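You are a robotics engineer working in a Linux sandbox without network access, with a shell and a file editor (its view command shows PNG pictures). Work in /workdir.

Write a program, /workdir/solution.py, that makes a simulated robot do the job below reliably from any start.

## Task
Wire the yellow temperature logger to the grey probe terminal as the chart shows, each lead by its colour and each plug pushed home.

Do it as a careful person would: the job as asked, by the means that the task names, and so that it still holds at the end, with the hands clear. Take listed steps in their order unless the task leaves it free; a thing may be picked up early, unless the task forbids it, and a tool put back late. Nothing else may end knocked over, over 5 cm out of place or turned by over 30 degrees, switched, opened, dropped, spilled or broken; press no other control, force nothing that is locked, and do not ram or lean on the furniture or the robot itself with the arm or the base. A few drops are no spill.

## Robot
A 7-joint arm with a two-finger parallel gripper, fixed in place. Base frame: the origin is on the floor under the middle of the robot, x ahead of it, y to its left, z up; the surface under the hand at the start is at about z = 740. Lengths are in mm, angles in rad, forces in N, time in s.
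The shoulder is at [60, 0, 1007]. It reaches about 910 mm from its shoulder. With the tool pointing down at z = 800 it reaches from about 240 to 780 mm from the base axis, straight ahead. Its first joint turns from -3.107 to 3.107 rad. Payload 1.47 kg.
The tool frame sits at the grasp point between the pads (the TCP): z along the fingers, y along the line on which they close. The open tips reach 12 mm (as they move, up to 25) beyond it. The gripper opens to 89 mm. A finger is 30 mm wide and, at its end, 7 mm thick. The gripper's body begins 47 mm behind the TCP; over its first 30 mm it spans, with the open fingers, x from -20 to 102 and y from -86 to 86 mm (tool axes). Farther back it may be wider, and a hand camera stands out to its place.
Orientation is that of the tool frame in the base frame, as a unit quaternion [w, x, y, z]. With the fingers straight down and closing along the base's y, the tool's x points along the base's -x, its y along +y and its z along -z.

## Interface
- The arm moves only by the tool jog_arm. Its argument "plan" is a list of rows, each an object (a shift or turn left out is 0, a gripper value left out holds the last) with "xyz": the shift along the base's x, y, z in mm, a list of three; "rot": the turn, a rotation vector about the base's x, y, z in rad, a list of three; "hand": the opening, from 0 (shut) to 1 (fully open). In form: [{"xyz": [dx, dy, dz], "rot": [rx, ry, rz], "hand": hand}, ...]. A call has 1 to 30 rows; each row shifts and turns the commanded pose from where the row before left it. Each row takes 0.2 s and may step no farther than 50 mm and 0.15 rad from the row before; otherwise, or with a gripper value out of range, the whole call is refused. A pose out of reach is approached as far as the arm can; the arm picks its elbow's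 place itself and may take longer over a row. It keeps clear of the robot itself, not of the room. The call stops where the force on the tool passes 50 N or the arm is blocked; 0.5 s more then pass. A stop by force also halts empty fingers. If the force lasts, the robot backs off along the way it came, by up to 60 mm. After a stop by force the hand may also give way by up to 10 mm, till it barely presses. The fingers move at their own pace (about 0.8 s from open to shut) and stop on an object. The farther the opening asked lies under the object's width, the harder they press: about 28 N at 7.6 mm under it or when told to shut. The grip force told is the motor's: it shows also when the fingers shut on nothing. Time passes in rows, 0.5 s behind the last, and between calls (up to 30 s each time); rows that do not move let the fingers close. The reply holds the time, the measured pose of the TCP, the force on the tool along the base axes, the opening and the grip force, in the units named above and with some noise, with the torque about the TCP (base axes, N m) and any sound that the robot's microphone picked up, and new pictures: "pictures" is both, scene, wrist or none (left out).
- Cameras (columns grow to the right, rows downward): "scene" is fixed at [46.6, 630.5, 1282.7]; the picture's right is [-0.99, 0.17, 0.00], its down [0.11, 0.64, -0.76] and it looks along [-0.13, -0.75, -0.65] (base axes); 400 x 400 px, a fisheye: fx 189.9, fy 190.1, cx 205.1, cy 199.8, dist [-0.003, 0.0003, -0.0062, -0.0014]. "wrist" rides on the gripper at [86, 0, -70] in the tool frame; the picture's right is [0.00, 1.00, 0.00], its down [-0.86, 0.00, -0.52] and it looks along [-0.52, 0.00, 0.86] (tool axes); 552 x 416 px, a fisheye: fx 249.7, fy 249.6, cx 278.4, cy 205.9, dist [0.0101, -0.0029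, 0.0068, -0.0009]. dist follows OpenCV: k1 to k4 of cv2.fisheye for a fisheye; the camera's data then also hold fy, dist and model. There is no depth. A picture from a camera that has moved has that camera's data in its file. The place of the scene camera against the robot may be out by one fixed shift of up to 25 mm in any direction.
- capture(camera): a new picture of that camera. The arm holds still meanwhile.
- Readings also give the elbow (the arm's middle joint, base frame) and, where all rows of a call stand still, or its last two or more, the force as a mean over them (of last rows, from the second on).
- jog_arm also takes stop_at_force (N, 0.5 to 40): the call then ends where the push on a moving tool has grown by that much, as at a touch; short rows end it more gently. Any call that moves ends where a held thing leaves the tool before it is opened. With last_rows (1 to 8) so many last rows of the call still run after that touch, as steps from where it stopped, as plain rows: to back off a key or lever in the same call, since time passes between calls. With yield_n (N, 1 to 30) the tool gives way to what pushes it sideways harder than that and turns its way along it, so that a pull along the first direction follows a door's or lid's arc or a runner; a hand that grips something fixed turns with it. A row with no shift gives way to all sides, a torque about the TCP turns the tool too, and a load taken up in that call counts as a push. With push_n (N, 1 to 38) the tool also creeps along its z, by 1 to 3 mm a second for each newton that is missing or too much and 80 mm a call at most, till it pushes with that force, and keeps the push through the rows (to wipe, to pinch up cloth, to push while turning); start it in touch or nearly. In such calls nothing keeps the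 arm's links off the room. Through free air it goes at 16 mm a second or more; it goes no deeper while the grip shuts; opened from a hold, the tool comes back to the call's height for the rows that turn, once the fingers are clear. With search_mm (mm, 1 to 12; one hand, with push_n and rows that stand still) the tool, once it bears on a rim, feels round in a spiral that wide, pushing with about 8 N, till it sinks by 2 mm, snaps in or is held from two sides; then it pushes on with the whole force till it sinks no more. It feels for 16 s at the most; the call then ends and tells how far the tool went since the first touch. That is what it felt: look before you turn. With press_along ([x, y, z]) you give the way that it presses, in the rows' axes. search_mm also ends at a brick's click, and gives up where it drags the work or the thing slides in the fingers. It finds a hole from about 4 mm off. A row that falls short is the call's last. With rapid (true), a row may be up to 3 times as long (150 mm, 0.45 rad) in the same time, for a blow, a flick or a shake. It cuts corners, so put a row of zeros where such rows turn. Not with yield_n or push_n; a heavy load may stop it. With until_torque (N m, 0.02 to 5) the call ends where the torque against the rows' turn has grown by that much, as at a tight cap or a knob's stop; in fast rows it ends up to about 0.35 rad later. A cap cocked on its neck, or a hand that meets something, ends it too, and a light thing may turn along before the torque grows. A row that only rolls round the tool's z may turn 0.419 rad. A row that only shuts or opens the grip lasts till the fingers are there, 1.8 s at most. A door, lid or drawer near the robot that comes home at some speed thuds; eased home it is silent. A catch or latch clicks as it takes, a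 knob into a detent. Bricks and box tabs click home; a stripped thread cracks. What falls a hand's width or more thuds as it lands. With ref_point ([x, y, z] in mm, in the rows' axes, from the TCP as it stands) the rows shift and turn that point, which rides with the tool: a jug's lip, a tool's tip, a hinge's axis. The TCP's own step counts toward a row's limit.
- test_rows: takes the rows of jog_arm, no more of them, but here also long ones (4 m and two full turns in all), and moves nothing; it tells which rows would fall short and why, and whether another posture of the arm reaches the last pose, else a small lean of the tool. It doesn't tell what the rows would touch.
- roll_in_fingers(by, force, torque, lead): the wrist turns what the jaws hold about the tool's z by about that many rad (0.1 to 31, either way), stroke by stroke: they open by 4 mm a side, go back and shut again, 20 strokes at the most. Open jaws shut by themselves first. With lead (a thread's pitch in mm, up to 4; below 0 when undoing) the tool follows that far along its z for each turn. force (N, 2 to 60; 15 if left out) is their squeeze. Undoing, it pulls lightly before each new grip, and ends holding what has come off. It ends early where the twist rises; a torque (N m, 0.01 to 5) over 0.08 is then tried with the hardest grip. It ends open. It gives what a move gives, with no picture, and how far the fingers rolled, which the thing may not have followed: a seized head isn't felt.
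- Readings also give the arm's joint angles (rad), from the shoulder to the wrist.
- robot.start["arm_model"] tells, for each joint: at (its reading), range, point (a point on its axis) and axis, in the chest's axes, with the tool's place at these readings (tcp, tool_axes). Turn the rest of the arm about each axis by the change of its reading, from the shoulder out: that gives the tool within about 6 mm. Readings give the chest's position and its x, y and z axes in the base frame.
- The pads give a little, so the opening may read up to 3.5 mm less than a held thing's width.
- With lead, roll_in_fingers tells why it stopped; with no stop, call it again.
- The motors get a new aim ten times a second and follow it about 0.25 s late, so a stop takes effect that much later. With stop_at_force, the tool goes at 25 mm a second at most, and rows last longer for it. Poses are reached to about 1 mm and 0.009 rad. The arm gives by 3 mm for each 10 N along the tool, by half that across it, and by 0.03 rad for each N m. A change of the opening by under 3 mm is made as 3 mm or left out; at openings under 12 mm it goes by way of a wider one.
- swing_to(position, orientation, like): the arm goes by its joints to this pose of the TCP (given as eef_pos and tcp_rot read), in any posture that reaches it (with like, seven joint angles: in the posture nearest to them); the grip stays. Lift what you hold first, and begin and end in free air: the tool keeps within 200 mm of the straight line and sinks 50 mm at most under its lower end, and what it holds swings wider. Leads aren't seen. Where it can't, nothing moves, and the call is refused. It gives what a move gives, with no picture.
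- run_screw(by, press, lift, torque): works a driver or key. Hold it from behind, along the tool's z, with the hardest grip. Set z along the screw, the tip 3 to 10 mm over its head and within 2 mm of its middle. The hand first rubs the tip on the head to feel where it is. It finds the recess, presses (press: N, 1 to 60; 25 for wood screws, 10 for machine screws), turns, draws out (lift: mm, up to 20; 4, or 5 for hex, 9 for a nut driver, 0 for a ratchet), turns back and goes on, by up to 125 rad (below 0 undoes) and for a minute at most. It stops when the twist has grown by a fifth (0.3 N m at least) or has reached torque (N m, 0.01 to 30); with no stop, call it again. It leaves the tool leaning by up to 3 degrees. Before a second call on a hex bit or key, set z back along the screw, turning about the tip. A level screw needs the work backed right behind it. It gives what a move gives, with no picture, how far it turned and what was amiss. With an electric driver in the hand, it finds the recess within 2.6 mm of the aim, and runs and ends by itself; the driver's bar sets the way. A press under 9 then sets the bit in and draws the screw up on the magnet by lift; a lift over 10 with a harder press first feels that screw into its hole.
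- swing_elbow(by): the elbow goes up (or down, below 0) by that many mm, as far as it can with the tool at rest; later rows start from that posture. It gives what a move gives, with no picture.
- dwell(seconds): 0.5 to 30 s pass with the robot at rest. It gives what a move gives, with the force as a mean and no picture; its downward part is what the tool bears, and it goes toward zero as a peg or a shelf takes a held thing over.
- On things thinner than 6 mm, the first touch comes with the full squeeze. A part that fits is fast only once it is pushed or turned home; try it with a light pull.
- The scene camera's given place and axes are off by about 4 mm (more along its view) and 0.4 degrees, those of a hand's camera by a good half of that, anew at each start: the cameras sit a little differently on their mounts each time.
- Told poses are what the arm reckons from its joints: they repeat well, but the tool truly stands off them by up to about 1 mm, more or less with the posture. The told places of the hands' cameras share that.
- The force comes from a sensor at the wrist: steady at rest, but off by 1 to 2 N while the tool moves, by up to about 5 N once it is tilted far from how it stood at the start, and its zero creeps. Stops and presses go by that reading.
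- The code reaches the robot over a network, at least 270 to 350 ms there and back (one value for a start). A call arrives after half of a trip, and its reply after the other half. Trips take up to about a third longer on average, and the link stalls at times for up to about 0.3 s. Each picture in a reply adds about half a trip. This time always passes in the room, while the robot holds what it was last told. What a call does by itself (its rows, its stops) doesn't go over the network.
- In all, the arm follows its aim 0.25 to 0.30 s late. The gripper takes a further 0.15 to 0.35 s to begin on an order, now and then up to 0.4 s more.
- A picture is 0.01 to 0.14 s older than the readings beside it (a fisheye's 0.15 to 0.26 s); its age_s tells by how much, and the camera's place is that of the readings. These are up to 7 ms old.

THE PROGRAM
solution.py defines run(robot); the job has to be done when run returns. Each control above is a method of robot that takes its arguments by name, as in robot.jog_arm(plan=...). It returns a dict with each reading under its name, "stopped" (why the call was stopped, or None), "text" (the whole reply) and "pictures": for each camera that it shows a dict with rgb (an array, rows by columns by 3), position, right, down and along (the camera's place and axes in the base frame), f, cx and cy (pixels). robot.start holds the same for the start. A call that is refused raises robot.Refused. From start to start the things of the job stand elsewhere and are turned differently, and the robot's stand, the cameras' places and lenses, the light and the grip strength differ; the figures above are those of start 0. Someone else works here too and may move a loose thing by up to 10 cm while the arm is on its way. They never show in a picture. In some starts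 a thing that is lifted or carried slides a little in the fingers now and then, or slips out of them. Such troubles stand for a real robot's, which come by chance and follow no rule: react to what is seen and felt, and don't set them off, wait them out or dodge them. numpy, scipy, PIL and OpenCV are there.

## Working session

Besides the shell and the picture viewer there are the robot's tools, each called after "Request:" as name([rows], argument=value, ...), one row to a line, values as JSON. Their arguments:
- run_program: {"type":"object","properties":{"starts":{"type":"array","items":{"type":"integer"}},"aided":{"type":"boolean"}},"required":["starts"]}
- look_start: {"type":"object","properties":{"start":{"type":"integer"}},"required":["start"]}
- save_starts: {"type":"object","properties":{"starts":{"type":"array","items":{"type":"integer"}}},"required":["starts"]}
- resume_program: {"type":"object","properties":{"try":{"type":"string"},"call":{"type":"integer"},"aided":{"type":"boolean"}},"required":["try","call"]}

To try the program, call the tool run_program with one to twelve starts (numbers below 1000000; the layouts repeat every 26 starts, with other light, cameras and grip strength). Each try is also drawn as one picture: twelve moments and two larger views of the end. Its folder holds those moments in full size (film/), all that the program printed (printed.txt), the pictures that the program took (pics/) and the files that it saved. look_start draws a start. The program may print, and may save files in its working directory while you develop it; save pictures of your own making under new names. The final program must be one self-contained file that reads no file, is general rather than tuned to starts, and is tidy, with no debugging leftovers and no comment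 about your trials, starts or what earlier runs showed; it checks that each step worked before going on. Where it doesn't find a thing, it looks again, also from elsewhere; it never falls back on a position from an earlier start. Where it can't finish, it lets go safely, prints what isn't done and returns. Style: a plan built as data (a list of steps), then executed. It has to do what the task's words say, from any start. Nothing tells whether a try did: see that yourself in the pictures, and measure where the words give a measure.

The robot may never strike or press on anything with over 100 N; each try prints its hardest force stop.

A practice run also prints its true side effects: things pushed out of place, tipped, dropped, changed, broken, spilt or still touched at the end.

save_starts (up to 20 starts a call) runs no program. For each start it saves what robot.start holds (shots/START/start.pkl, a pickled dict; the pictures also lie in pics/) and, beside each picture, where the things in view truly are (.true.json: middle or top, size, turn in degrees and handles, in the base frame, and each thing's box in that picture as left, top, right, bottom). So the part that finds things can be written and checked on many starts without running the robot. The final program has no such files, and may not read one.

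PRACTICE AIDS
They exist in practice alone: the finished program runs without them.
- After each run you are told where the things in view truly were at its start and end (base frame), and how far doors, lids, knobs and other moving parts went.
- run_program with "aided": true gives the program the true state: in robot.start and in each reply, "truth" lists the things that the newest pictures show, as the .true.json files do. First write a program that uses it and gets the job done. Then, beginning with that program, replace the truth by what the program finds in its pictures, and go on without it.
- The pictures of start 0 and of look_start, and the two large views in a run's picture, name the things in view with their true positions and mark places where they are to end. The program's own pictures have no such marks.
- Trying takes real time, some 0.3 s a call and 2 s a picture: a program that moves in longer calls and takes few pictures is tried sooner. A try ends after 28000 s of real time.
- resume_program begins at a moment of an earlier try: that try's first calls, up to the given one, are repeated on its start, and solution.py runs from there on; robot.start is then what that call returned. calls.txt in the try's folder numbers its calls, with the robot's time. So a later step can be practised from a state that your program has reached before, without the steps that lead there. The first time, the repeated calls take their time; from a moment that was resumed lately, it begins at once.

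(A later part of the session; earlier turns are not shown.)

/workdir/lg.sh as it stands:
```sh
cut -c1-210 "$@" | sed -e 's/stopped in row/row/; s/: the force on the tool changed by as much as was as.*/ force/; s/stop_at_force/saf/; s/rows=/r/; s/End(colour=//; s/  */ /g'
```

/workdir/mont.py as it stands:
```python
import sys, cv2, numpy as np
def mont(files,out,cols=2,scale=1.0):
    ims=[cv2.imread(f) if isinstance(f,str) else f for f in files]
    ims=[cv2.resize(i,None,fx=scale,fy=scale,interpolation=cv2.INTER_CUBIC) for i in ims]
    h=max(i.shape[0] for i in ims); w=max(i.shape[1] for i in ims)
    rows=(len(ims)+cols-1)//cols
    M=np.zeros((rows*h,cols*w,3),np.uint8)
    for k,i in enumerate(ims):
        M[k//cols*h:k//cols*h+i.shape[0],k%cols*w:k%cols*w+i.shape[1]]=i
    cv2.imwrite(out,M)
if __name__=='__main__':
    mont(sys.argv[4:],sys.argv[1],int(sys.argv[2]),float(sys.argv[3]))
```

View /workdir/start0/pics/000_wrist.png

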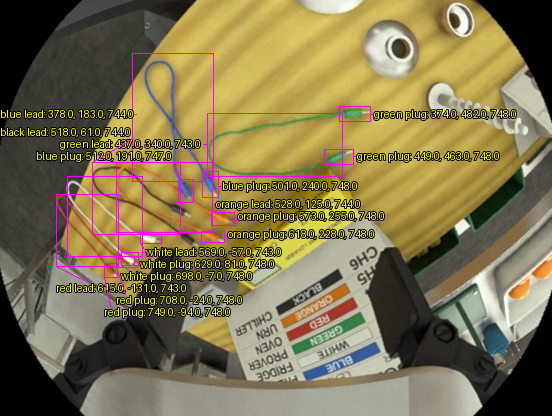

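View /workdir/start0/pics/000_scene.png

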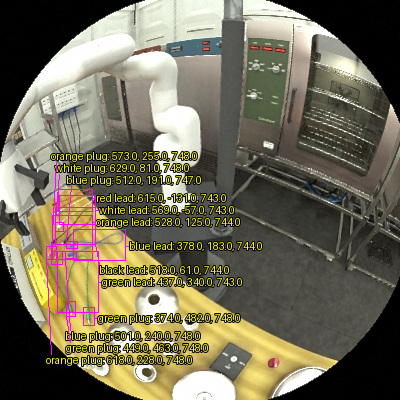

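```bash
cd /workdir && ls -la runs/*/log.pkl | awk '{print $5,$9}' | head -40; cat tl.py; ls shots; sh lg.sh runs/017_start112/log.txt | head -230
```

```text
2079353 runs/011_start0/log.pkl
2079482 runs/011_start12/log.pkl
2078887 runs/011_start15/log.pkl
2078884 runs/011_start4/log.pkl
2077675 runs/011_start7/log.pkl
2079839 runs/011_start9/log.pkl
8788528 runs/013_start0/log.pkl
8788519 runs/013_start9/log.pkl
7404116 runs/014_start104/log.pkl
7404109 runs/014_start105/log.pkl
7404109 runs/014_start106/log.pkl
7404072 runs/014_start107/log.pkl
7404093 runs/014_start108/log.pkl
7404060 runs/014_start109/log.pkl
7404134 runs/014_start110/log.pkl
7404108 runs/014_start111/log.pkl
8096330 runs/014_start112/log.pkl
8096309 runs/014_start113/log.pkl
8096311 runs/014_start114/log.pkl
7404097 runs/014_start115/log.pkl
7404086 runs/015_start116/log.pkl
8096008 runs/015_start117/log.pkl
7404116 runs/015_start118/log.pkl
7404042 runs/015_start119/log.pkl
7404116 runs/015_start120/log.pkl
7404105 runs/015_start121/log.pkl
7404110 runs/015_start122/log.pkl
7404124 runs/015_start123/log.pkl
7404118 runs/015_start124/log.pkl
7403966 runs/015_start125/log.pkl
7404123 runs/015_start126/log.pkl
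7404100 runs/015_start127/log.pkl
7404111 runs/016_start128/log.pkl
8096334 runs/016_start129/log.pkl
5537034 runs/017_start104/log.pkl
2068636 runs/018_start113/log.pkl
import numpy as np, cv2, pickle, json, glob, os
from mont import mont
class Cam:
    def __init__(s,p):
        s.p=np.array(p['position'],float); R=np.array([p['right'],p['down'],p['along']],float)
        u,_,v=np.linalg.svd(R); s.R=u@v
        s.fx=p['f']; s.fy=p.get('fy',p['f']); s.cx=p['cx']; s.cy=p['cy']; s.k=np.array(p.get('dist',[0]*4)); s.rgb=p.get('rgb')
    def proj(s,P):
        q=(np.asarray(P,float)-s.p)@s.R.T
        r=np.hypot(q[...,0],q[...,1])+1e-12; t=np.arctan2(r,q[...,2]); t2=t*t
        d=t*(1+t2*(s.k[0]+t2*(s.k[1]+t2*(s.k[2]+t2*s.k[3]))))
        return np.stack([s.cx+s.fx*d*q[...,0]/r,s.cy+s.fy*d*q[...,1]/r],-1)
    def ray(s,uv):
        uv=np.asarray(uv,float); x=(uv[...,0]-s.cx)/s.fx; y=(uv[...,1]-s.cy)/s.fy
        d=np.hypot(x,y)+1e-12; t=d.copy()
        for _ in range(8):
            t2=t*t; t=d/(1+t2*(s.k[0]+t2*(s.k[1]+t2*(s.k[2]+t2*s.k[3]))))
        return np.stack([np.sin(t)*x/d,np.sin(t)*y/d,np.cos(t)],-1)@s.R
    def onz(s,uv,z):
        r=s.ray(uv); return s.p+r*((z-s.p[2])/r[...,2])[...,None]
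    def plane(s,o,a,b,w,h):
        j,i=np.meshgrid(np.arange(w),np.arange(h))
        P=np.asarray(o)+j[...,None]*np.asarray(a)+i[...,None]*np.asarray(b)
        uv=s.proj(P).astype(np.float32)
        return cv2.remap(s.rgb,uv[...,0],uv[...,1],cv2.INTER_CUBIC)
def loadpic(f):
    p=json.load(open(f[:-4]+'.json')); p['rgb']=cv2.imread(f)[...,::-1].copy(); return p
def start(s): return pickle.load(open(f'shots/{s}/start.pkl','rb'))
def truth(s):
    d={}
    for c in('scene','wrist'):
        for t in json.load(open(f'shots/{s}/pics/000_{c}.true.json'))['things']: d[(t['name'],tuple(t['centre']))]=t
    return list(d.values())
def tri(cams,uvs):
    A=np.zeros((3,3));b=np.zeros(3)
    for c,uv in zip(cams,uvs):
        r=c.ray(uv); M=np.eye(3)-np.outer(r,r); A+=M; b+=M@c.p
    P=np.linalg.solve(A,b)
    return P,[np.round(c.proj(P)-uv,1) for c,uv in zip(cams,uvs)]
def sheet(run,out,idx=None,cols=3,scale=1.2,rot=False):
    fs=sorted(glob.glob(f'runs/{run}*/pics/*_wrist.png'))
    if idx is not None: fs=[fs[i] for i in idx if i<len(fs)]
    ims=[]
    for f in fs:
        im=cv2.imread(f)
        if rot: im=im[::-1,::-1].copy()
        cv2.putText(im,os.path.basename(f)[:-10],(2,14),0,.5,(255,255,255)); ims.append(im)
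    mont(ims,out,cols,scale)
0
1
10
11
12
13
14
15
16
17
18
19
2
20
21
22
23
24
25
26
27
29
3
32
35
39
4
41
46
49
5
52
55
6
61
64
67
7
72
75
78
8
87
9
93
98
find_logger real=0 0
 #1 t=3 r11 -> [375. 74.8 959.7] w=88.9 j3=0.4 j6=0.90 F=[ 0. -0.2 0.6] 
 #2 picture 0
find_terminal real=5 0
 #3 t=6 r6 -> [ -0.6 69.6 115.4] w=88.9 j3=0.9 j6=0.50 F=[-0.2 0.2 0.2] 
 #4 picture 1
 #5 t=9 r8 -> [270.8 70.5 114.8] w=88.9 j3=0.4 j6=0.42 F=[-0.1 0. 0.4] 
 #6 picture 2
read_wiring real=12 0
 #7 t=11 r6 -> [199.5 10.3 285.3] w=88.9 j3=0.5 j6=0.64 F=[0. 0.2 0.6] 
 #8 picture 3
 #9 t=17 r21 -> [121. 189.6 199.7] w=88.9 j3=0.2 j6=1.17 F=[0.1 0.2 0.2] 
 #10 t=19 r4 -> [120.8 189.7 199.8] w=88.9 j3=0.1 j6=1.17 F=[ 0.2 -0.1 0.2] 
 #11 t=25 r8 -> [299.6 61.1 95.2] w=88.9 j3=-0.1 j6=0.43 F=[0.1 0.2 0.7] 
 #12 picture 4
map_table real=29 0
 #13 t=27 r5 -> [389.2 164.8 89.9] w=88.9 j3=-0.3 j6=0.44 F=[0. 0. 0.3] 
 #14 picture 5
 #15 t=30 r6 -> [191.2 169.6 90.5] w=88.9 j3=0.1 j6=0.42 F=[ 0.1 -0.1 0.3] 
 #16 picture 6
 #17 t=33 r6 -> [ -0.3 169.4 90.1] w=88.9 j3=0.7 j6=0.45 F=[ 0.2 -0.1 0.7] 
 #18 picture 7
 #19 t=36 r6 -> [-189.8 135.7 89.2] w=88.9 j3=0.8 j6=0.78 F=[ 0.1 -0.1 0.7] 
 #20 picture 8
 #21 t=39 r7 -> [ 41.1 199.8 70.1] w=14.7 j3=0.8 j6=0.75 F=[0.5 0. 0.1] 
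 #22 t=41 r5 -> [ 40.5 200.8 -8.7] w=14.7 j3=0.8 j6=0.45 F=[ 0.2 -0.1 0.5] 
 #23 t=45 r21 saf=2.5 -> [ 40.5 201.1 -19.5] w=14.7 j3=0.8 j6=0.42 F=[0. 0.2 0.5] STOP row 16 force
 #24 t=47 r6 -> [ 40.7 201.4 89.7] w=14.7 j3=0.8 j6=0.82 F=[0.4 0. 0.1] 
wire_one_end real=54 0
choose_grasp real=54
 #25 t=50 r7 -> [-189.4 133.9 90.6] w=88.4 j3=0.9 j6=0.80 F=[ 0.2 -0.1 0.3] 
 #26 picture 9
 #27 t=53 r6 -> [ 1.3 170.4 92. ] w=88.4 j3=0.8 j6=0.45 F=[-0.1 0.1 0.3] 
 #28 picture 10
 #29 t=56 r6 -> [190.2 171.2 90.2] w=88.4 j3=0.2 j6=0.42 F=[0. 0.1 0.6] 
 #30 picture 11
 #31 t=59 r7 -> [391. 165.1 91. ] w=88.4 j3=-0.2 j6=0.46 F=[-0.2 -0.1 0.6] 
 #32 picture 12
 #33 t=63 r7 -> [171.6 116.2 91.2] w=88.4 j3=0.2 j6=0.39 F=[ 0.1 -0.1 0.4] 
 #34 picture 13
 truth blue plug along 56.6 across -60.0 z 1.1 yaw -72.5 tilt 90 table 3.9
pick real=74 [black at [171.9 48. ] yaw -0.08 pitch 0.38 open 21.5 clutter 0 score 1.29 cost 116 -> logger5]
 #35 t=66 r3 -> [171.9 48.3 90.5] w=21.6 j3=0.3 j6=0.28 F=[0.1 0.3 0.4] 
 #36 t=68 r4 -> [172.6 48.2 46.1] w=21.6 j3=0.2 j6=0.15 F=[-0.1 0.3 0.6] 
 #37 t=69 r4 -> [171.3 47.3 9.4] w=21.6 j3=0.1 j6=0.07 F=[0.1 0.1 0.5] 
 #38 t=72 r7 saf=3 -> [172.1 48.3 -8.6] w=21.6 j3=0.0 j6=0.01 F=[0.1 0.4 0.6] 
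 #39 t=74 r7 saf=2.5 -> [171.8 47.8 -13.4] w=21.6 j3=-0.0 j6=0.00 F=[0. 0.2 0.8] STOP row 7 force
 #40 t=75 r2 -> [171.8 47.9 -13.4] w=21.6 j3=-0.0 j6=0.00 F=[0.1 0. 0.6] 
 #41 t=77 r3 -> [171.9 48. -12.3] w=14.3 j3=-0.0 j6=0.01 F=[0.2 0.4 0.8] 
carry real=86 [black at [171.9 48. ] yaw -0.08 pitch 0.38 open 21.5 clutter 0 score 1.29 cost 116 -> logger5]
 #42 t=86 r14 saf=8 -> [ 99.5 126.6 51.5] w=14.3 j3=0.4 j6=0.14 F=[0.3 0. 0.4] 
 #43 picture 14
check_hold real=110 [black at [171.9 48. ] yaw -0.08 pitch 0.38 open 21.5 clutter 0 score 1.29 cost 116 -> logger5] 
 held blue plug along 24.9 across -12.2 z -67.0 yaw 57.6 tilt 90
insert real=110 [black at [171.9 48. ] yaw -0.08 pitch 0.38 open 21.5 clutter 0 score 1.29 cost 116 -> logger5]
 #44 t=88 r5 -> [100.4 49. 52.4] w=14.3 j3=0.4 j6=0.21 F=[ 0.2 -0.2 0.2] 
 #45 t=90 r5 -> [99.4 47.6 21.5] w=14.3 j3=0.2 j6=0.14 F=[0.1 0.1 0.3] 
 #46 t=93 r17 saf=3 -> [99.1 37.1 22.8] w=14.3 j3=0.3 j6=0.16 F=[0. 0.1 0.3] STOP row 11 force
 #47 t=96 r2 push_n=9 search_mm=5 -> [99.2 31. 22.2] w=14.3 j3=0.3 j6=0.19 F=[-5.3 -0.3 1.6] STOP row 2: it sank and bears again, or is held from two sides; [5.5, 0.0, 0.3]
 #48 t=98 r8 push_n=18 yield_n=1 -> [99. 30. 21.5] w=14.3 j3=0.3 j6=0.24 F=[-15.4 -0.4 3.5] 
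 #49 t=101 r3 -> [99.4 30.2 20.7] w=22.4 j3=0.3 j6=0.24 F=[-0.3 0.1 0.9] 
push_from_behind real=136 'black', box='logger', index=5, home=False) 14.3
 #50 t=103 r6 -> [100.5 45.1 25.8] w=22.4 j3=0.5 j6=0.67 F=[0.3 0.1 0.2] 
 #51 t=105 r3 -> [100.6 45.1 25.8] w=9.9 j3=0.5 j6=0.67 F=[0.1 0.1 0.3] 
 #52 t=108 r8 push_n=22 yield_n=1 -> [100.8 15.2 29.4] w=7.7 j3=0.5 j6=0.73 F=[-4.2 -0.1 2.6] 
 #53 t=110 r8 push_n=27 yield_n=1 -> [100.8 15.1 29.3] w=7.7 j3=0.5 j6=0.73 F=[-23.1 -0.8 4.3] 
 #54 t=113 r8 push_n=32 yield_n=1 -> [100.9 15.5 29.1] w=7.7 j3=0.5 j6=0.71 F=[-31.5 -0.2 1.3] 
 #55 t=115 r8 push_n=38 yield_n=1 -> [101. 16.1 28.7] w=7.7 j3=0.5 j6=0.67 F=[-35.4 -0.3 3.2] 
 #56 t=118 r8 push_n=38 yield_n=1 -> [100.8 16.4 28.4] w=7.9 j3=0.5 j6=0.65 F=[-35.3 0. 3.6] STOP row 8: the arm was blocked (hand on something outside); the 
 #57 t=120 r3 -> [100.9 23.9 27.9] w=7.9 j3=0.5 j6=0.62 F=[0.4 0.1 0.3] 
 #58 t=122 r3 -> [100.9 23.8 27.9] w=22.0 j3=0.5 j6=0.62 F=[0.3 0.1 0.2] 
!! push_from_behind: the plug did not snap home
!! insert: the plug did not snap home
set_down real=161 [black at [171.9 48. ] yaw -0.08 pitch 0.38 open 21.5 clutter 0 score 1.29 cost 116 -> logger5]
 #59 t=123 r3 -> [100.9 23.8 27.9] w=27.9 j3=0.5 j6=0.62 F=[0.3 0.1 0.2] 
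 #60 t=125 r4 -> [101. 23.5 90.7] w=27.9 j3=0.5 j6=0.77 F=[ 0.2 -0.1 0.2] 
!! wire_one_end: the plug did not snap home
wire_one_end real=163 1
choose_grasp real=163
 #61 t=128 r9 -> [-190.1 135.5 91. ] w=88.4 j3=0.6 j6=0.72 F=[0.3 0.2 0.5] 
 #62 picture 15
 #63 t=131 r6 -> [ 1.7 170. 91.3] w=88.4 j3=0.4 j6=0.45 F=[-0.1 0.2 0.2] 
 #64 picture 16
 #65 t=134 r6 -> [191. 171. 90.2] w=88.4 j3=-0.0 j6=0.41 F=[0.2 0.1 0.3] 
 #66 picture 17
 #67 t=136 r6 -> [391. 164.9 91.4] w=88.4 j3=-0.5 j6=0.45 F=[0.1 0.2 0.3] 
 #68 picture 18
 #69 t=141 r13 -> [-61.9 142.7 91.1] w=88.4 j3=0.7 j6=0.74 F=[0.2 0. 0.4] 
 #70 picture 19
 #71 t=144 r3 -> [-111.8 200.8 91.8] w=88.4 j3=0.8 j6=0.76 F=[0.3 0. 0.6] 
 #72 picture 20
 truth orange plug along 0.6 across 0.3 z 1.1 yaw 0.6 tilt 90 table 0.9
pick real=187 [orange at [-82.4 135.5] yaw -0.43 pitch 0.0 open 25.5 clutter 0 score 1.32 cost 132 -> logger4]
 #73 t=146 r4 -> [-81.9 134.6 91.2] w=25.5 j3=0.7 j6=0.87 F=[ 0.7 -0.2 0.1] 
 #74 t=148 r4 -> [-83.2 136.1 41.3] w=25.5 j3=0.7 j6=0.74 F=[0.3 0. 0.1] 
 #75 t=150 r4 -> [-82.1 135.6 6.4] w=25.5 j3=0.6 j6=0.67 F=[ 0.1 -0.2 0.3] 
 #76 t=152 r8 saf=3 -> [-82.3 135.3 -12.4] w=25.5 j3=0.6 j6=0.64 F=[0.3 0.1 0.2] 
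 #77 t=155 r7 saf=2.5 -> [-82.3 135.1 -18.5] w=25.5 j3=0.6 j6=0.61 F=[ 0.4 -0.1 0.2] 
 #78 t=157 r3 -> [-82.3 135.1 -18.5] w=14.3 j3=0.6 j6=0.61 F=[ 0.4 -0. 0.2] 
carry real=197 [orange at [-82.4 135.5] yaw -0.43 pitch 0.0 open 25.5 clutter 0 score 1.32 cost 132 -> logger4]
 #79 t=168 r16 saf=8 -> [ 60.3 118.6 48.9] w=14.3 j3=0.6 j6=0.69 F=[ 0.3 0.2 -0.1] 
 #80 picture 21
check_hold real=219 [orange at [-82.4 135.5] yaw -0.43 pitch 0.0 open 25.5 clutter 0 score 1.32 cost 132 -> logger4] 
 held orange plug along -0.8 across -0.1 z -0.2 yaw 0.1 tilt 90
insert real=219 [orange at [-82.4 135.5] yaw -0.43 pitch 0.0 open 25.5 clutter 0 score 1.32 cost 132 -> logger4]
 #81 t=170 r5 -> [60. 41.4 47.9] w=14.3 j3=0.6 j6=0.79 F=[ 0.1 0.1 -0.1] 
 #82 t=172 r4 -> [59.4 39.4 18.6] w=14.3 j3=0.6 j6=0.73 F=[0.2 0. 0.3] 
 #83 t=176 r17 saf=3 -> [59.9 24.9 18.4] w=14.3 j3=0.6 j6=0.76 F=[ 1.7 0.3 -0.8] STOP row 16 force
 #84 t=178 r8 push_n=18 yield_n=1 -> [59.8 16.7 18.4] w=14.3 j3=0.6 j6=0.79 F=[-11.5 -1.4 2.9] HEARD snap 
 #85 t=181 r3 -> [59.7 16.7 18.4] w=22.0 j3=0.6 j6=0.79 F=[ 0.3 -0.2 0.3] 
 #86 t=183 r4 -> [62. 6.5 95.5] w=22.0 j3=0.6 j6=0.95 F=[0.3 0.1 0.3] 
wire_one_end real=240 0
choose_grasp real=240
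 #87 t=185 r9 -> [-189.2 135.4 90.4] w=88.4 j3=0.7 j6=0.73 F=[0.3 0.3 0.3] 
 #88 picture 22
 #89 t=188 r6 -> [ 0.7 170. 91. ] w=88.4 j3=0.5 j6=0.46 F=[0.2 0.2 0. ] 
 #90 picture 23
 #91 t=191 r6 -> [191.4 170.4 91. ] w=88.4 j3=0.0 j6=0.42 F=[0.1 0. 0.3] 
 #92 picture 24
 #93 t=194 r6 -> [391. 165.6 91. ] w=88.4 j3=-0.5 j6=0.45 F=[0.4 0.4 0.2] 
 #94 picture 25
 #95 t=198 r11 -> [ 2.9 151.5 91.3] w=88.4 j3=0.3 j6=0.39 F=[ 0.3 -0.2 0.1] 
 #96 picture 26
 truth orange plug along 1.6 across -0.3 z 1.1 yaw 0.5 tilt 90 table 0.9
pick real=259 [orange at [-18.1 84.4] yaw 0.32 pitch 0.2 open 25.5 clutter 0 score 1.32 cost -924 -> terminal5]
 #97 t=201 r3 -> [-16.7 84.2 90.6] w=25.3 j3=0.3 j6=0.56 F=[ 0.2 -0.1 0.2] 
 #98 t=203 r4 -> [-18.8 84.5 44.8] w=25.3 j3=0.3 j6=0.45 F=[0.4 0. 0.5] 
 #99 t=205 r4 -> [-18.7 84.8 8. ] w=25.3 j3=0.2 j6=0.35 F=[0.1 0. 0.2] 
 #100 t=207 r7 saf=3 -> [-17.6 83.7 -9.8] w=25.3 j3=0.2 j6=0.30 F=[ 0.3 -0.1 0.4] 
 #101 t=209 r7 saf=2.5 -> [-18. 84.3 -15.4] w=25.3 j3=0.2 j6=0.29 F=[ 0.2 -0.2 0.2] 
 #102 t=211 r3 -> [-17.9 84.3 -15.3] w=14.3 j3=0.2 j6=0.29 F=[ 0.2 -0.2 0.3] 
carry real=268 [orange at [-18.1 84.4] yaw 0.32 pitch 0.2 open 25.5 clutter 0 score 1.32 cost -924 -> terminal5]
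 #103 t=226 r21 saf=8 -> [222.7 114.4 50.4] w=14.3 j3=0.0 j6=0.39 F=[-0.1 0.1 0.3] 
 #104 t=234 r10 saf=8 -> [398.8 122.3 49.1] w=14.3 j3=-0.2 j6=0.45 F=[0.3 0.1 0.1] 
 #105 picture 27
check_hold real=325 [orange at [-18.1 84.4] yaw 0.32 pitch 0.2 open 25.5 clutter 0 score 1.32 cost -924 -> terminal5] 
 held orange plug along -1.3 across 0.3 z -1.0 yaw 0.7 tilt 91
insert real=325 [orange at [-18.1 84.4] yaw 0.32 pitch 0.2 open 25.5 clutter 0 score 1.32 cost -924 -> terminal5]
 #106 t=236 r5 -> [400.7 44.9 50. ] w=14.3 j3=-0.2 j6=0.52 F=[-0.1 0. 0.2] 
 #107 t=238 r4 -> [400.1 44.1 20.8] w=14.3 j3=-0.1 j6=0.45 F=[0. 0. 0.1] 
 #108 t=241 r18 saf=3 -> [400. 32.4 20.7] w=14.3 j3=-0.1 j6=0.46 F=[ 0.3 -0.4 0.5] STOP row 12 force
 #109 t=258 r2 push_n=9 search_mm=5 -> [401. 25.1 20. ] w=14.3 j3=-0.1 j6=0.53 F=[-7.5 -0.9 0.3] [4.9, -0.9, -0.8]
 #110 t=261 r8 push_n=18 yield_n=1 -> [399. 24.6 19.4] w=14.3 j3=-0.2 j6=0.47 F=[-16.7 3.5 0.9] 
 #111 t=263 r3 -> [399. 24.7 19.5] w=22.4 j3=-0.2 j6=0.47 F=[ 0.2 -0.2 0.3] 
push_from_behind real=372 'orange', box='terminal', index=np.int64(5), home=False) 14.3
 #112 t=265 r5 -> [400.7 44.6 25.2] w=22.4 j3=-0.2 j6=0.68 F=[ 0.3 -0.2 0.2] 
 #113 t=267 r3 -> [400.2 44.1 27.1] w=9.7 j3=-0.2 j6=0.68 F=[-0.6 0.4 1.7] STOP row 2: the held thing left the tool; the commanded pose is 
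 #114 t=270 r8 push_n=22 yield_n=1 -> [400.2 14.8 28.2] w=9.9 j3=-0.2 j6=0.77 F=[-9.2 1.1 4.2] 
 #115 t=273 r8 push_n=27 yield_n=1 -> [399.9 14.9 28.3] w=7.7 j3=-0.2 j6=0.76 F=[-25.2 0. 1.9] 
 #116 t=276 r8 push_n=32 yield_n=1 -> [399.9 15.3 28.1] w=7.7 j3=-0.2 j6=0.74 F=[-31.5 0.3 1.7] 
 #117 t=278 r8 push_n=38 yield_n=1 -> [400.1 15.3 27.8] w=7.7 j3=-0.2 j6=0.72 F=[-36.3 -0.3 2.8] 
 #118 t=281 r8 push_n=38 yield_n=1 -> [400.1 15.7 27.5] w=7.7 j3=-0.2 j6=0.70 F=[-36.7 -1. 2.4] 
 #119 t=282 r3 -> [400.1 16.2 27.5] w=7.9 j3=-0.2 j6=0.68 F=[-27. -2. -8.6] 
 #120 t=284 r3 -> [403.5 16.2 27.7] w=22.4 j3=-0.2 j6=0.68 F=[-25.7 -5.3 -9.7] 
!! push_from_behind: the plug did not snap home
!! insert: the plug did not snap home
set_down real=396 [orange at [-18.1 84.4] yaw 0.32 pitch 0.2 open 25.5 clutter 0 score 1.32 cost -924 -> terminal5]
 #121 t=286 r3 -> [400.6 16. 27.5] w=28.8 j3=-0.2 j6=0.68 F=[-26.5 -4. -9.3] 
 #122 t=288 r4 -> [395.8 -3.9 107. ] w=28.4 j3=-0.2 j6=0.80 F=[ 0.1 -0.3 0.2] 
!! wire_one_end: the plug did not snap home
wire_one_end real=400 1
choose_grasp real=400
 #123 t=290 r6 -> [391.5 166.5 90.3] w=88.9 j3=-0.3 j6=0.46 F=[ 0.3 -0.2 0.3] 
 #124 picture 28
 #125 t=293 r7 -> [190.9 169.7 91.2] w=88.9 j3=0.2 j6=0.43 F=[ 0.2 -0.1 0.3] 
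 #126 picture 29
 #127 t=296 r6 -> [ 0.7 170.6 91.7] w=88.9 j3=0.7 j6=0.45 F=[ 0.1 -0.3 0.5] 
 #128 picture 30
 #129 t=299 r6 -> [-188.8 135. 90.6] w=88.9 j3=0.9 j6=0.80 F=[ 0.1 -0.6 0.3] 
 #130 picture 31
 #131 t=302 r4 -> [-199.2 45. 90.9] w=88.9 j3=0.8 j6=0.91 F=[ 0.2 -0.1 0.3] 
 #132 picture 32
 #133 t=305 r8 -> [-149.4 305.1 91.4] w=88.9 j3=1.1 j6=0.61 F=[ 0.2 -0.2 0.3] 
 #134 picture 33
 #135 t=308 r8 -> [100.6 305.7 90.3] w=88.9 j3=0.3 j6=0.80 F=[ 0.2 -0.1 0.4] 
 #136 picture 34
 #137 t=313 r8 -> [350.8 306. 90.7] w=88.9 j3=-1.2 j6=1.45 F=[ 0.1 -0.1 0.4] 
 #138 picture 35
 #139 t=316 r8 -> [470.6 94. 91.4] w=88.9 j3=-1.4 j6=1.31 F=[ 0.1 -0.3 0.6] 
 #140 picture 36
 #141 t=320 r8 -> [222. 130. 90.4] w=88.9 j3=-1.3 j6=1.28 F=[ 0.1 -0.2 0.7] 
 #142 picture 37
 truth blue plug along 17.4 across -97.3 z 1.1 yaw -41.5 tilt 90 table 2.9
pick real=444 [black at [205.1 61.4] yaw 0.25 pitch 0.38 open 25.5 clutter 0 score 1.28 cost 70 -> logger5]
 #143 t=323 r3 -> [204.8 61.5 90.5] w=25.5 j3=-1.4 j6=1.19 F=[ 0. -0.2 0.5] 
 #144 t=324 r4 -> [205. 62.1 45.7] w=25.5 j3=-1.5 j6=1.13 F=[0.3 0. 0.6] 
 #145 t=326 r4 -> [205.6 61.2 9.8] w=25.5 j3=-1.6 j6=1.08 F=[ 0.2 -0.3 0.4] 
 #146 t=329 r8 saf=3 -> [205.2 60.8 -8.8] w=25.5 j3=-1.7 j6=1.08 F=[ 0. -0.3 0.4] 
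 #147 t=331 r7 saf=2.5 -> [204.6 61.2 -13.8] w=25.5 j3=-1.7 j6=1.06 F=[ 0. -0.3 0.6] 
 #148 t=333 r3 -> [204.6 61.3 -13.8] w=14.3 j3=-1.7 j6=1.06 F=[ 0.1 -0.3 0.6] 
carry real=458 [black at [205.1 61.4] yaw 0.25 pitch 0.38 open 25.5 clutter 0 score 1.28 cost 70 -> logger5]
 #149 t=343 r14 saf=8 -> [100.5 125.9 51.7] w=14.3 j3=-1.4 j6=1.24 F=[ 1.4 -1.6 0. ] 
 #150 picture 38
check_hold real=495 [black at [205.1 61.4] yaw 0.25 pitch 0.38 open 25.5 clutter 0 score 1.28 cost 70 -> logger5] 
 held blue plug along 18.2 across -12.1 z -67.2 yaw 46.6 tilt 90
insert real=495 [black at [205.1 61.4] yaw 0.25 pitch 0.38 open 25.5 clutter 0 score 1.28 cost 70 -> logger5]
 #151 t=345 r5 -> [99. 49.2 52.3] w=14.3 j3=-1.5 j6=1.23 F=[ 0. -0.2 0.4] 
 #152 t=347 r5 -> [98.8 48.9 31.1] w=14.3 j3=-1.6 j6=1.19 F=[-6.2 -3.6 16.3] 
 #153 t=348 r20 saf=3 -> [98.5 49.2 31. ] w=14.3 j3=-1.6 j6=1.19 F=[-0.2 0. 1.4] STOP row 3 force
 #154 t=363 r2 push_n=9 search_mm=5 -> [103.7 37. 41.2] w=14.3 j3=-1.6 j6=1.17 F=[-7.1 -0.3 2.4] [0.3, -5.9, 8.7]
 #155 t=365 r3 -> [104. 42.2 29.4] w=14.3 j3=-1.6 j6=1.16 F=[ 1.3 -2.7 6.8] 
 #156 t=366 r14 saf=3 -> [103.9 42.4 29.6] w=14.3 j3=-1.6 j6=1.16 F=[-0.6 -0.6 2.1] STOP row 3 force
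 #157 t=380 r2 push_n=9 search_mm=5 -> [112.4 37.1 36.9] w=14.3 j3=-1.6 j6=1.12 F=[-7.5 -1.1 1.8] [0.1, -8.0, 6.6]
 #158 t=381 r4 -> [102.7 42.7 20. ] w=14.3 j3=-1.6 j6=1.13 F=[ 0. -0.1 0.9] 
 #159 t=384 r13 saf=3 -> [101. 37. 18.7] w=14.3 j3=-1.6 j6=1.12 F=[-0.4 -0.4 0.8] STOP row 9 force
 #160 t=402 r2 push_n=9 search_mm=5 -> [98.2 31.8 16.7] w=14.3 j3=-1.7 j6=1.12 F=[-7.8 -1.3 1.4] [4.8, 2.9, -2.4]
 #161 t=404 r8 push_n=18 yield_n=1 -> [100.9 31.5 16.8] w=14.3 j3=-1.7 j6=1.06 F=[-16.1 -5. 1.1] 
 #162 t=406 r3 -> [101.1 31.6 17.1] w=22.4 j3=-1.7 j6=1.06 F=[-0.1 -0.4 1. ] 
push_from_behind real=631 'black', box='logger', index=5, home=False) 14.3
 #163 t=409 r7 -> [100.7 47.5 22.1] w=22.4 j3=-1.6 j6=1.31 F=[ 0.3 -0.3 0.4] 
 #164 t=411 r3 -> [100.8 47.6 22. ] w=13.2 j3=-1.6 j6=1.31 F=[ 0.3 -0.3 0.5] 
 #165 t=413 r8 push_n=22 yield_n=1 -> [101.8 36.5 23. ] w=3.3 j3=-1.7 j6=1.31 F=[-6. -1.1 1.6] STOP row 4: the held thing left the tool; the commanded pose is 
 #166 t=415 r8 push_n=27 yield_n=1 -> [102. 14.6 23. ] w=9.2 j3=-1.7 j6=1.34 F=[-12.6 -1.9 3. ] 
 #167 t=418 r8 push_n=32 yield_n=1 -> [101.6 14.7 22.8] w=8.4 j3=-1.7 j6=1.33 F=[-30.7 -0.9 1.9] 
 #168 t=420 r8 push_n=38 yield_n=1 -> [101.6 14.7 22.9] w=8.4 j3=-1.7 j6=1.33 F=[-37.4 -1.2 2. ] 
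 #169 t=423 r8 push_n=38 yield_n=1 -> [101.7 14.8 22.8] w=8.8 j3=-1.7 j6=1.33 F=[-37.9 -0.6 1.4] 
 #170 t=424 r3 -> [102.2 15.3 22.7] w=9.7 j3=-1.7 j6=1.31 F=[-18.4 3.7 -6.2] 
 #171 t=426 r3 -> [102.3 15.2 22.5] w=22.4 j3=-1.7 j6=1.31 F=[ 0. -0.4 0.8] 
!! push_from_behind: the plug did not snap home
!! insert: the plug did not snap home
set_down real=651 [black at [205.1 61.4] yaw 0.25 pitch 0.38 open 25.5 clutter 0 score 1.28 cost 70 -> logger5]
 #172 t=428 r3 -> [102.3 15.2 22.5] w=28.4 j3=-1.7 j6=1.31 F=[ 0.2 -0.3 0.8] 
 #173 t=430 r4 -> [106.2 4.6 99.1] w=28.8 j3=-1.6 j6=1.40 F=[ 0.2 -0.3 0.6] 
!! wire_one_end: the plug did not snap home
wire_one_end real=654 2
choose_grasp real=654
 #174 t=433 r10 -> [391.3 165.2 90.8] w=88.9 j3=-1.3 j6=1.27 F=[ 0.4 -0.2 0.6] 
 #175 picture 39
 #176 t=436 r7 -> [190.6 170.3 90.8] w=88.9 j3=-1.2 j6=1.22 F=[ 0. -0.2 0.7] 
 #177 picture 40
```

```bash
cd /workdir && for r in 008 009 010; do echo == $r; cut -c1-220 runs/${r}_start5/printed.txt | head -45; done; grep -h -B3 "HEARD" runs/017_start1{09,13}/log.txt | sh lg.sh | cut -c1-170 | head -70
```

```text
== 008
##  real 1.7 clock: 37.9 | eef_pos: [555.9, 99.6, 807.9] | wrist_force: [-0.2, -0.1, -0.1] | mean force: [-0.28, -0.07, -0.11] | ft_torque: [0.0, -0.01, 0.0] | grip_width: 14.8 | grip_force: 28.3 | joint angles: [-2.152,
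##  real 1.7 clock: 39.4 | eef_pos: [558.0, 99.7, 808.0] | wrist_force: [0.1, -0.1, 0.0] | mean force: [0.0, 0.03, -0.05] | ft_torque: [0.0, 0.03, 0.0] | grip_width: 14.8 | grip_force: 27.9 | joint angles: [-2.168, -0.86
## B real 8.5 clock: 45.2 | eef_pos: [567.5, 97.3, 810.0] | wrist_force: [-0.4, 0.4, -0.3] | mean force: [-6.69, 0.72, 0.07] | ft_torque: [-0.01, -0.03, 0.01] | grip_width: 14.4 | grip_force: 27.2 | joint angles: [-2.196
   TRUTH [([580.0, 96.0, 788.0], -92.0, 91), ([513.0, -78.0, 752.0], -92.0, 89)]
## still real 1.1 clock: 47.3 | eef_pos: [567.5, 97.3, 810.0] | wrist_force: [0.4, -0.2, -0.2] | mean force: [0.26, 0.04, -0.24] | ft_torque: [0.02, -0.05, 0.01] | grip_width: 14.4 | grip_force: 28.5 | joint angles: [-2.
## open real 1.2 clock: 49.4 | eef_pos: [567.5, 97.3, 810.0] | wrist_force: [-0.4, 0.1, -0.2] | mean force: [-0.23, -0.03, -0.13] | ft_torque: [-0.02, -0.05, 0.0] | grip_width: 22.4 | grip_force: 0.2 | joint angles: [-2.
   TRUTH [([580.0, 96.0, 788.0], -92.0, 91), ([513.0, -78.0, 752.0], -92.0, 89)]
##  real 0.9 clock: 52.1 | eef_pos: [535.5, 98.1, 806.5] | wrist_force: [0.2, 0.1, 0.1] | mean force: [0.05, 0.04, 0.21] | ft_torque: [-0.02, 0.04, -0.01] | grip_width: 22.4 | grip_force: 0.0 | joint angles: [-2.096, -0.
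   TRUTH [([580.0, 96.0, 788.0], -92.0, 91), ([513.0, -78.0, 752.0], -92.0, 89)]
## fork real 1.1 clock: 55.2 | eef_pos: [535.6, 98.1, 806.4] | wrist_force: [0.2, 0.2, 0.2] | mean force: [0.09, 0.01, 0.12] | ft_torque: [-0.03, 0.06, -0.01] | grip_width: 8.8 | grip_force: 0.1 | joint angles: [-2.096, 
   TRUTH [([580.0, 96.0, 788.0], -92.0, 92), ([513.0, -78.0, 752.0], -92.0, 89)]
## push real 4.5 clock: 60.1 | eef_pos: [544.3, 98.3, 804.3] | wrist_force: [-4.1, -0.2, 0.8] | ft_torque: [0.04, -0.01, 0.01] | grip_width: 8.8 | grip_force: 0.2 | joint angles: [-2.157, -0.883, 1.972, 1.848, -2.046, -0
   TRUTH [([580.0, 96.0, 787.0], -92.0, 93), ([513.0, -78.0, 752.0], -92.0, 89)]
dict_keys(['stopped', 'text', 'clock', 'eef_pos', 'tcp_rot', 'wrist_force', 'ft_torque', 'grip_width', 'grip_force', 'joint angles', 'elbow', "joints allow a turn about the tool's z of", 'chest position', 'chest axes', '
##  real 1.4 clock: 62.2 | eef_pos: [534.6, 98.6, 804.9] | wrist_force: [0.0, -0.4, -0.1] | mean force: [-0.2, -0.3, -0.19] | ft_torque: [0.05, 0.0, 0.02] | grip_width: 8.8 | grip_force: 0.0 | joint angles: [-2.122, -0.8
##  real 0.9 clock: 64.4 | eef_pos: [534.6, 98.7, 804.8] | wrist_force: [0.0, -0.3, -0.1] | mean force: [0.05, -0.46, -0.19] | ft_torque: [0.04, 0.0, 0.01] | grip_width: 21.6 | grip_force: 0.0 | joint angles: [-2.124, -0
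##  real 0.9 clock: 66.7 | eef_pos: [515.3, 98.8, 845.4] | wrist_force: [-0.5, -0.6, -0.3] | mean force: [-0.24, -0.72, -0.2] | ft_torque: [0.05, -0.06, 0.07] | grip_width: 21.6 | grip_force: 0.1 | joint angles: [-2.473,
   TRUTH [([580.0, 96.0, 787.0], -92.0, 92), ([513.0, -78.0, 752.0], -92.0, 89)]
== 009
## V1 12 real 29.5 clock: 64.8 | eef_pos: [569.9, 97.3, 810.0] | wrist_force: [-7.1, -0.4, -0.8] | mean force: [-7.89, 0.19, -0.19] | ft_torque: [-0.01, 0.22, -0.02] | grip_width: 14.4 | grip_force: 28.1 | joint angles: 
   TRUTH [([582.0, 96.0, 788.0], -93.0, 91), ([513.0, -78.0, 752.0], -92.0, 89)]
## V1 15 real 27.9 clock: 82.5 | eef_pos: [570.4, 97.2, 810.2] | wrist_force: [-8.1, -0.8, -0.8] | mean force: [-8.04, 0.16, -0.54] | ft_torque: [0.04, 0.2, -0.01] | grip_width: 14.4 | grip_force: 27.9 | joint angles: [-
   TRUTH [([583.0, 96.0, 788.0], -93.0, 91), ([513.0, -78.0, 752.0], -92.0, 89)]
## V1 18 real 32.4 clock: 100.2 | eef_pos: [571.5, 97.5, 810.2] | wrist_force: [-8.2, 1.1, -0.9] | mean force: [-8.01, 0.66, -0.34] | ft_torque: [0.02, 0.2, 0.03] | grip_width: 14.8 | grip_force: 27.8 | joint angles: [-2
   TRUTH [([583.0, 96.0, 788.0], -93.0, 91), ([513.0, -78.0, 752.0], -92.0, 90)]
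## V1 21 real 31.7 clock: 117.9 | eef_pos: [572.8, 97.5, 810.4] | wrist_force: [-8.2, -0.1, -0.8] | mean force: [-7.97, 0.15, -0.67] | ft_torque: [0.02, 0.21, 0.0] | grip_width: 14.8 | grip_force: 27.7 | joint angles: [-
   TRUTH [([585.0, 96.0, 788.0], -93.0, 91), ([513.0, -78.0, 752.0], -92.0, 90)]
## V1 24 real 11.3 clock: 125.7 | eef_pos: [574.0, 97.2, 809.7] | wrist_force: [2.2, 0.0, -0.4] | mean force: [-8.65, -0.16, -0.97] | ft_torque: [-0.01, 0.03, 0.02] | grip_width: 14.8 | grip_force: 28.0 | joint angles: [
   TRUTH [([586.0, 96.0, 788.0], -93.0, 92), ([513.0, -78.0, 752.0], -92.0, 90)]
== 010
## open real 1.3 clock: 49.4 | eef_pos: [567.7, 97.3, 810.0] | wrist_force: [-0.4, 0.1, -0.2] | mean force: [-0.23, -0.03, -0.13] | ft_torque: [-0.02, -0.05, 0.0] | grip_width: 22.4 | grip_force: 0.1 | joint angles: [-2.
##  real 0.9 clock: 51.4 | eef_pos: [543.6, 97.8, 800.4] | wrist_force: [-0.1, -0.1, 0.1] | mean force: [-0.02, -0.12, 0.43] | ft_torque: [0.02, -0.01, 0.0] | grip_width: 22.4 | grip_force: 0.1 | joint angles: [-2.311, -
   TRUTH [([580.0, 96.0, 788.0], -92.0, 91), ([513.0, -78.0, 752.0], -92.0, 89)]
## fork real 1.7 clock: 54.6 | eef_pos: [543.6, 97.8, 800.5] | wrist_force: [0.1, -0.4, 0.3] | mean force: [0.1, -0.26, 0.34] | ft_torque: [0.06, 0.01, 0.0] | grip_width: 8.8 | grip_force: 0.1 | joint angles: [-2.311, -1
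## V2 8 real 2.8 clock: 56.9 | eef_pos: [549.0, 97.9, 799.6] | wrist_force: [-7.3, 1.4, 0.8] | mean force: [-5.07, 1.04, 0.46] | ft_torque: [0.01, 0.05, 0.04] | grip_width: 8.8 | grip_force: 0.1 | joint angles: [-2.335, 
   TRUTH [([580.0, 96.0, 787.0], -92.0, 93), ([513.0, -78.0, 752.0], -92.0, 89)]
## V2 12 real 2.5 clock: 59.7 | eef_pos: [549.1, 98.0, 799.6] | wrist_force: [-12.1, 0.6, 1.3] | mean force: [-11.54, 0.58, 1.11] | ft_torque: [0.04, 0.11, 0.02] | grip_width: 8.8 | grip_force: 0.8 | joint angles: [-2.34
   TRUTH [([580.0, 96.0, 787.0], -92.0, 93), ([513.0, -78.0, 752.0], -92.0, 89)]
## V2 16 real 2.9 clock: 62.6 | eef_pos: [550.3, 98.4, 800.0] | wrist_force: [-14.9, 0.4, 0.6] | mean force: [-14.72, 0.42, 1.14] | ft_torque: [0.03, 0.13, 0.01] | grip_width: 8.8 | grip_force: 0.2 | joint angles: [-2.34
   TRUTH [([581.0, 96.0, 787.0], -92.0, 92), ([513.0, -78.0, 752.0], -92.0, 89)]
## V2 20 real 2.7 clock: 65.5 | eef_pos: [551.1, 98.6, 800.0] | wrist_force: [-19.5, 1.0, 1.2] | mean force: [-18.83, 0.56, 0.95] | ft_torque: [0.05, 0.21, 0.0] | grip_width: 8.8 | grip_force: 0.5 | joint angles: [-2.351
   TRUTH [([582.0, 96.0, 787.0], -93.0, 92), ([513.0, -78.0, 752.0], -92.0, 89)]
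## V2 24 real 3.1 clock: 68.4 | eef_pos: [554.7, 98.1, 800.9] | wrist_force: [-16.9, 0.2, -0.2] | mean force: [-20.82, 0.38, 0.86] | ft_torque: [0.07, 0.19, 0.0] | grip_width: 8.8 | grip_force: 0.1 | joint angles: [-2.35
   TRUTH [([586.0, 96.0, 788.0], -92.0, 91), ([513.0, -78.0, 752.0], -92.0, 90)]
 #57 t=141 r7 -> [100.6 45.1 24.1] w=22.3 j3=2.4 j6=0.79 F=[-0.1 0. 0.1] 
 #58 t=144 r3 -> [101.2 46.5 24.3] w=8.8 j3=2.4 j6=0.78 F=[-1.7 0.1 0.7] 
 #59 t=146 r8 push_n=22 yield_n=1 -> [100.1 45.2 25.6] w=9.2 j3=2.4 j6=0.84 F=[-18.6 0.1 3.7] 
 #60 t=149 r8 push_n=27 yield_n=1 -> [100.6 41.4 26.5] w=9.2 j3=2.4 j6=0.85 F=[-24.4 0.5 1.9] HEARD snap 
--
 #83 t=195 r4 -> [279.7 42.7 21.2] w=14.8 j3=0.9 j6=0.50 F=[ 0. -0.1 0.3] 
 #84 t=199 r16 saf=3 -> [279.8 32.8 20. ] w=14.8 j3=0.9 j6=0.52 F=[-0.8 0.7 -1.8] STOP row 12 force
 #85 t=216 r2 push_n=9 search_mm=5 -> [280.1 25.8 19.9] w=14.4 j3=0.9 j6=0.53 F=[-7.6 -0.4 -0.6] [5.7, -0.5, -0.1]
 #86 t=219 r8 push_n=18 yield_n=1 -> [279.2 21.7 18.7] w=14.4 j3=0.8 j6=0.48 F=[-16.5 1.8 -0.3] HEARD snap 
--
 #107 t=267 r5 -> [199.4 45.8 49.8] w=14.4 j3=1.0 j6=0.58 F=[-0.2 0. -0.2] 
 #108 t=268 r4 -> [199. 44.4 20.5] w=14.4 j3=0.9 j6=0.55 F=[ 0. -0.4 0.2] 
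 #109 t=272 r17 saf=3 -> [199.3 29.6 20. ] w=14.4 j3=0.9 j6=0.56 F=[ 1.9 0.6 -3.3] STOP row 14 force
 #110 t=275 r8 push_n=18 yield_n=1 -> [199.4 20. 20.2] w=14.4 j3=0.9 j6=0.60 F=[-11.8 -0.4 2.3] HEARD snap 
--
 #132 t=331 r5 -> [-59.9 41.7 49. ] w=14.4 j3=2.3 j6=1.12 F=[-0.1 -0.1 0.1] 
 #133 t=333 r5 -> [-60.3 38.5 17.8] w=14.4 j3=2.3 j6=1.07 F=[ 0.3 -0.2 0. ] 
 #134 t=336 r16 saf=3 -> [-61.4 29.9 19. ] w=14.4 j3=2.3 j6=1.09 F=[-0.1 -0.1 -1. ] STOP row 10 force
 #135 t=345 r2 push_n=9 search_mm=5 -> [-60.8 19. 18.8] w=14.4 j3=2.3 j6=1.14 F=[-6.7 -0.2 -0.1] HEARD snap STOP row 2: it sank and bears again, or is held from two sides
--
 #167 t=415 r5 -> [-100.2 46.3 51.2] w=14.4 j3=2.2 j6=0.89 F=[ 0.2 -0.5 0. ] 
 #168 t=417 r5 -> [-100.5 43.4 21.4] w=14.4 j3=2.3 j6=0.85 F=[ 0.1 -0.1 -0.2] 
 #169 t=421 r16 saf=3 -> [-101.1 31.4 20.3] w=14.4 j3=2.3 j6=0.85 F=[ 0.5 -0.6 -0.6] STOP row 13 force
 #170 t=423 r8 push_n=18 yield_n=1 -> [-101.1 20.5 20.9] w=14.8 j3=2.3 j6=0.91 F=[-11.7 -2.4 2. ] HEARD snap 
--
 #191 t=467 r5 -> [60.3 46.1 51.3] w=14.4 j3=2.2 j6=0.67 F=[ 0.4 -0.5 -0.1] 
 #192 t=469 r5 -> [60.4 44. 20.7] w=14.4 j3=2.2 j6=0.61 F=[ 0.4 -0.3 0. ] 
 #193 t=472 r17 saf=3 -> [59.8 31.6 19.8] w=14.4 j3=2.3 j6=0.63 F=[-0.1 0.2 -0.8] STOP row 12 force
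 #194 t=482 r2 push_n=9 search_mm=5 -> [59.6 21.5 19.9] w=14.4 j3=2.3 j6=0.66 F=[-7.3 0. 0.1] HEARD snap STOP row 2: it sank and bears again, or is held from two sides; [
--
 #227 t=552 r4 -> [359.7 47.6 22.7] w=14.8 j3=0.4 j6=0.08 F=[ 0.6 -0.6 -0.3] 
 #228 t=556 r17 saf=3 -> [360.7 36.6 22.7] w=14.4 j3=0.3 j6=0.10 F=[ 0.4 -0.4 0.1] STOP row 12 force
 #229 t=573 r2 push_n=9 search_mm=5 -> [361.1 26.5 21.3] w=14.8 j3=0.3 j6=0.14 F=[-7.3 -0.6 -0.4] [6.7, -0.4, -1.3]
 #230 t=576 r8 push_n=18 yield_n=1 -> [360.6 22.9 19.9] w=14.8 j3=0.3 j6=0.10 F=[-15.7 2. 0.7] HEARD snap 
--
 #253 t=634 r4 -> [20. 40.2 19.1] w=14.4 j3=2.5 j6=0.90 F=[ 0.7 -0.3 0.5] 
 #254 t=637 r17 saf=3 -> [20.8 29.9 18.5] w=14.4 j3=2.5 j6=0.92 F=[-0.8 0.3 0.3] STOP row 12 force
 #255 t=648 r2 push_n=9 search_mm=5 -> [19.5 18.7 18.4] w=14.4 j3=2.5 j6=0.97 F=[-7.2 0. -0.1] STOP row 2: it sank and bears again, or is held from two sides; [7.0, -0.2,
 #256 t=650 r8 push_n=18 yield_n=1 -> [19.3 16.2 18.6] w=14.4 j3=2.5 j6=0.99 F=[-15. -1.6 2.6] HEARD snap 
--
 #283 t=720 r6 -> [-16.9 45.6 23.5] w=22.1 j3=2.5 j6=0.90 F=[0.2 0.1 0.5] 
 #284 t=722 r3 -> [-18.6 46.7 23.1] w=8.8 j3=2.5 j6=0.90 F=[0.2 2. 0. ] 
 #285 t=724 r8 push_n=22 yield_n=1 -> [-20.6 45.2 22. ] w=8.4 j3=2.5 j6=0.96 F=[-18. 0.1 3. ] 
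 #286 t=727 r8 push_n=27 yield_n=1 -> [-20.6 40.7 23.3] w=8.4 j3=2.5 j6=0.99 F=[-24.1 0.6 2.2] HEARD snap 
--
 #86 t=190 r5 -> [60.2 43.8 21. ] w=14.4 j3=0.7 j6=0.79 F=[ 0. -0.3 0.1] 
 #87 t=194 r17 saf=3 -> [59.5 32. 20.3] w=14.4 j3=0.7 j6=0.80 F=[-0.4 0.2 -0.5] STOP row 13 force
 #88 t=211 r2 push_n=9 search_mm=5 -> [58.7 25.7 21. ] w=14.4 j3=0.7 j6=0.87 F=[-4.5 -6.8 -0.7] [2.3, 3.7, 0.6]
 #89 t=214 r8 push_n=18 yield_n=1 -> [58. 21.5 20.3] w=14.4 j3=0.7 j6=0.89 F=[-10.4 -11.1 0.6] HEARD snap 
--
 #164 t=376 r5 -> [200.3 45.4 51.3] w=14.4 j3=0.7 j6=0.64 F=[-0.4 -0.7 -0.5] 
 #165 t=378 r5 -> [200.5 45.5 20.7] w=14.4 j3=0.6 j6=0.58 F=[-0.2 -0.4 -0.8] 
 #166 t=382 r18 saf=3 -> [200.2 30. 20.9] w=14.4 j3=0.6 j6=0.61 F=[-0.7 0.6 -0.9] STOP row 16 force
 #167 t=384 r8 push_n=18 yield_n=1 -> [200.1 20.5 21. ] w=14.4 j3=0.6 j6=0.67 F=[-7.6 -8.9 2.2] HEARD snap 
--
 #246 t=594 r4 -> [399.8 48.1 21.8] w=14.4 j3=0.7 j6=0.24 F=[-0.5 -0.4 -0.6] 
 #247 t=598 r17 saf=3 -> [399.4 35.5 22.7] w=14.4 j3=0.6 j6=0.26 F=[-0.7 0.6 -0.5] STOP row 12 force
 #248 t=615 r2 push_n=9 search_mm=5 -> [398.4 27.6 22.7] w=14.4 j3=0.6 j6=0.31 F=[-5.5 -5.8 -1.9] [2.5, 4.0, 0.3]
 #249 t=618 r8 push_n=18 yield_n=1 -> [398.6 24.3 21.4] w=14.4 j3=0.6 j6=0.27 F=[-12.9 -11. -1.7] HEARD snap 
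--
 #279 t=679 r5 -> [360. 41.4 48. ] w=14.4 j3=0.8 j6=0.93 F=[-0.6 -0.4 -0.9] 
 #280 t=680 r4 -> [359.7 40.3 19.4] w=14.4 j3=0.7 j6=0.87 F=[-0.2 -0.4 -0.7] 
 #281 t=683 r17 saf=3 -> [359.8 30.3 18.1] w=14.4 j3=0.7 j6=0.89 F=[ 0.3 0.7 -4.1] STOP row 10 force
 #282 t=692 r2 push_n=9 search_mm=5 -> [359.8 21.2 17.9] w=14.4 j3=0.7 j6=0.90 F=[-5.5 -5.4 -1. ] HEARD snap STOP row 2: it sank and bears again, or is held from two side
--
 #326 t=782 r5 -> [-19.7 45.6 50.8] w=14.4 j3=0.5 j6=0.87 F=[-0.2 -0.2 -0.4] 
 #327 t=784 r4 -> [-20.2 44.4 21.1] w=14.4 j3=0.5 j6=0.82 F=[-0.2 -0.1 -0.3] 
 #328 t=787 r17 saf=3 -> [-19.9 30.4 20.9] w=14.4 j3=0.5 j6=0.83 F=[ 0.6 3.1 -1.9] STOP row 14 force
 #329 t=790 r8 push_n=18 yield_n=1 -> [-20.4 21.9 20.6] w=14.4 j3=0.5 j6=0.89 F=[-6.5 -9.8 1.8] HEARD snap 
--
```

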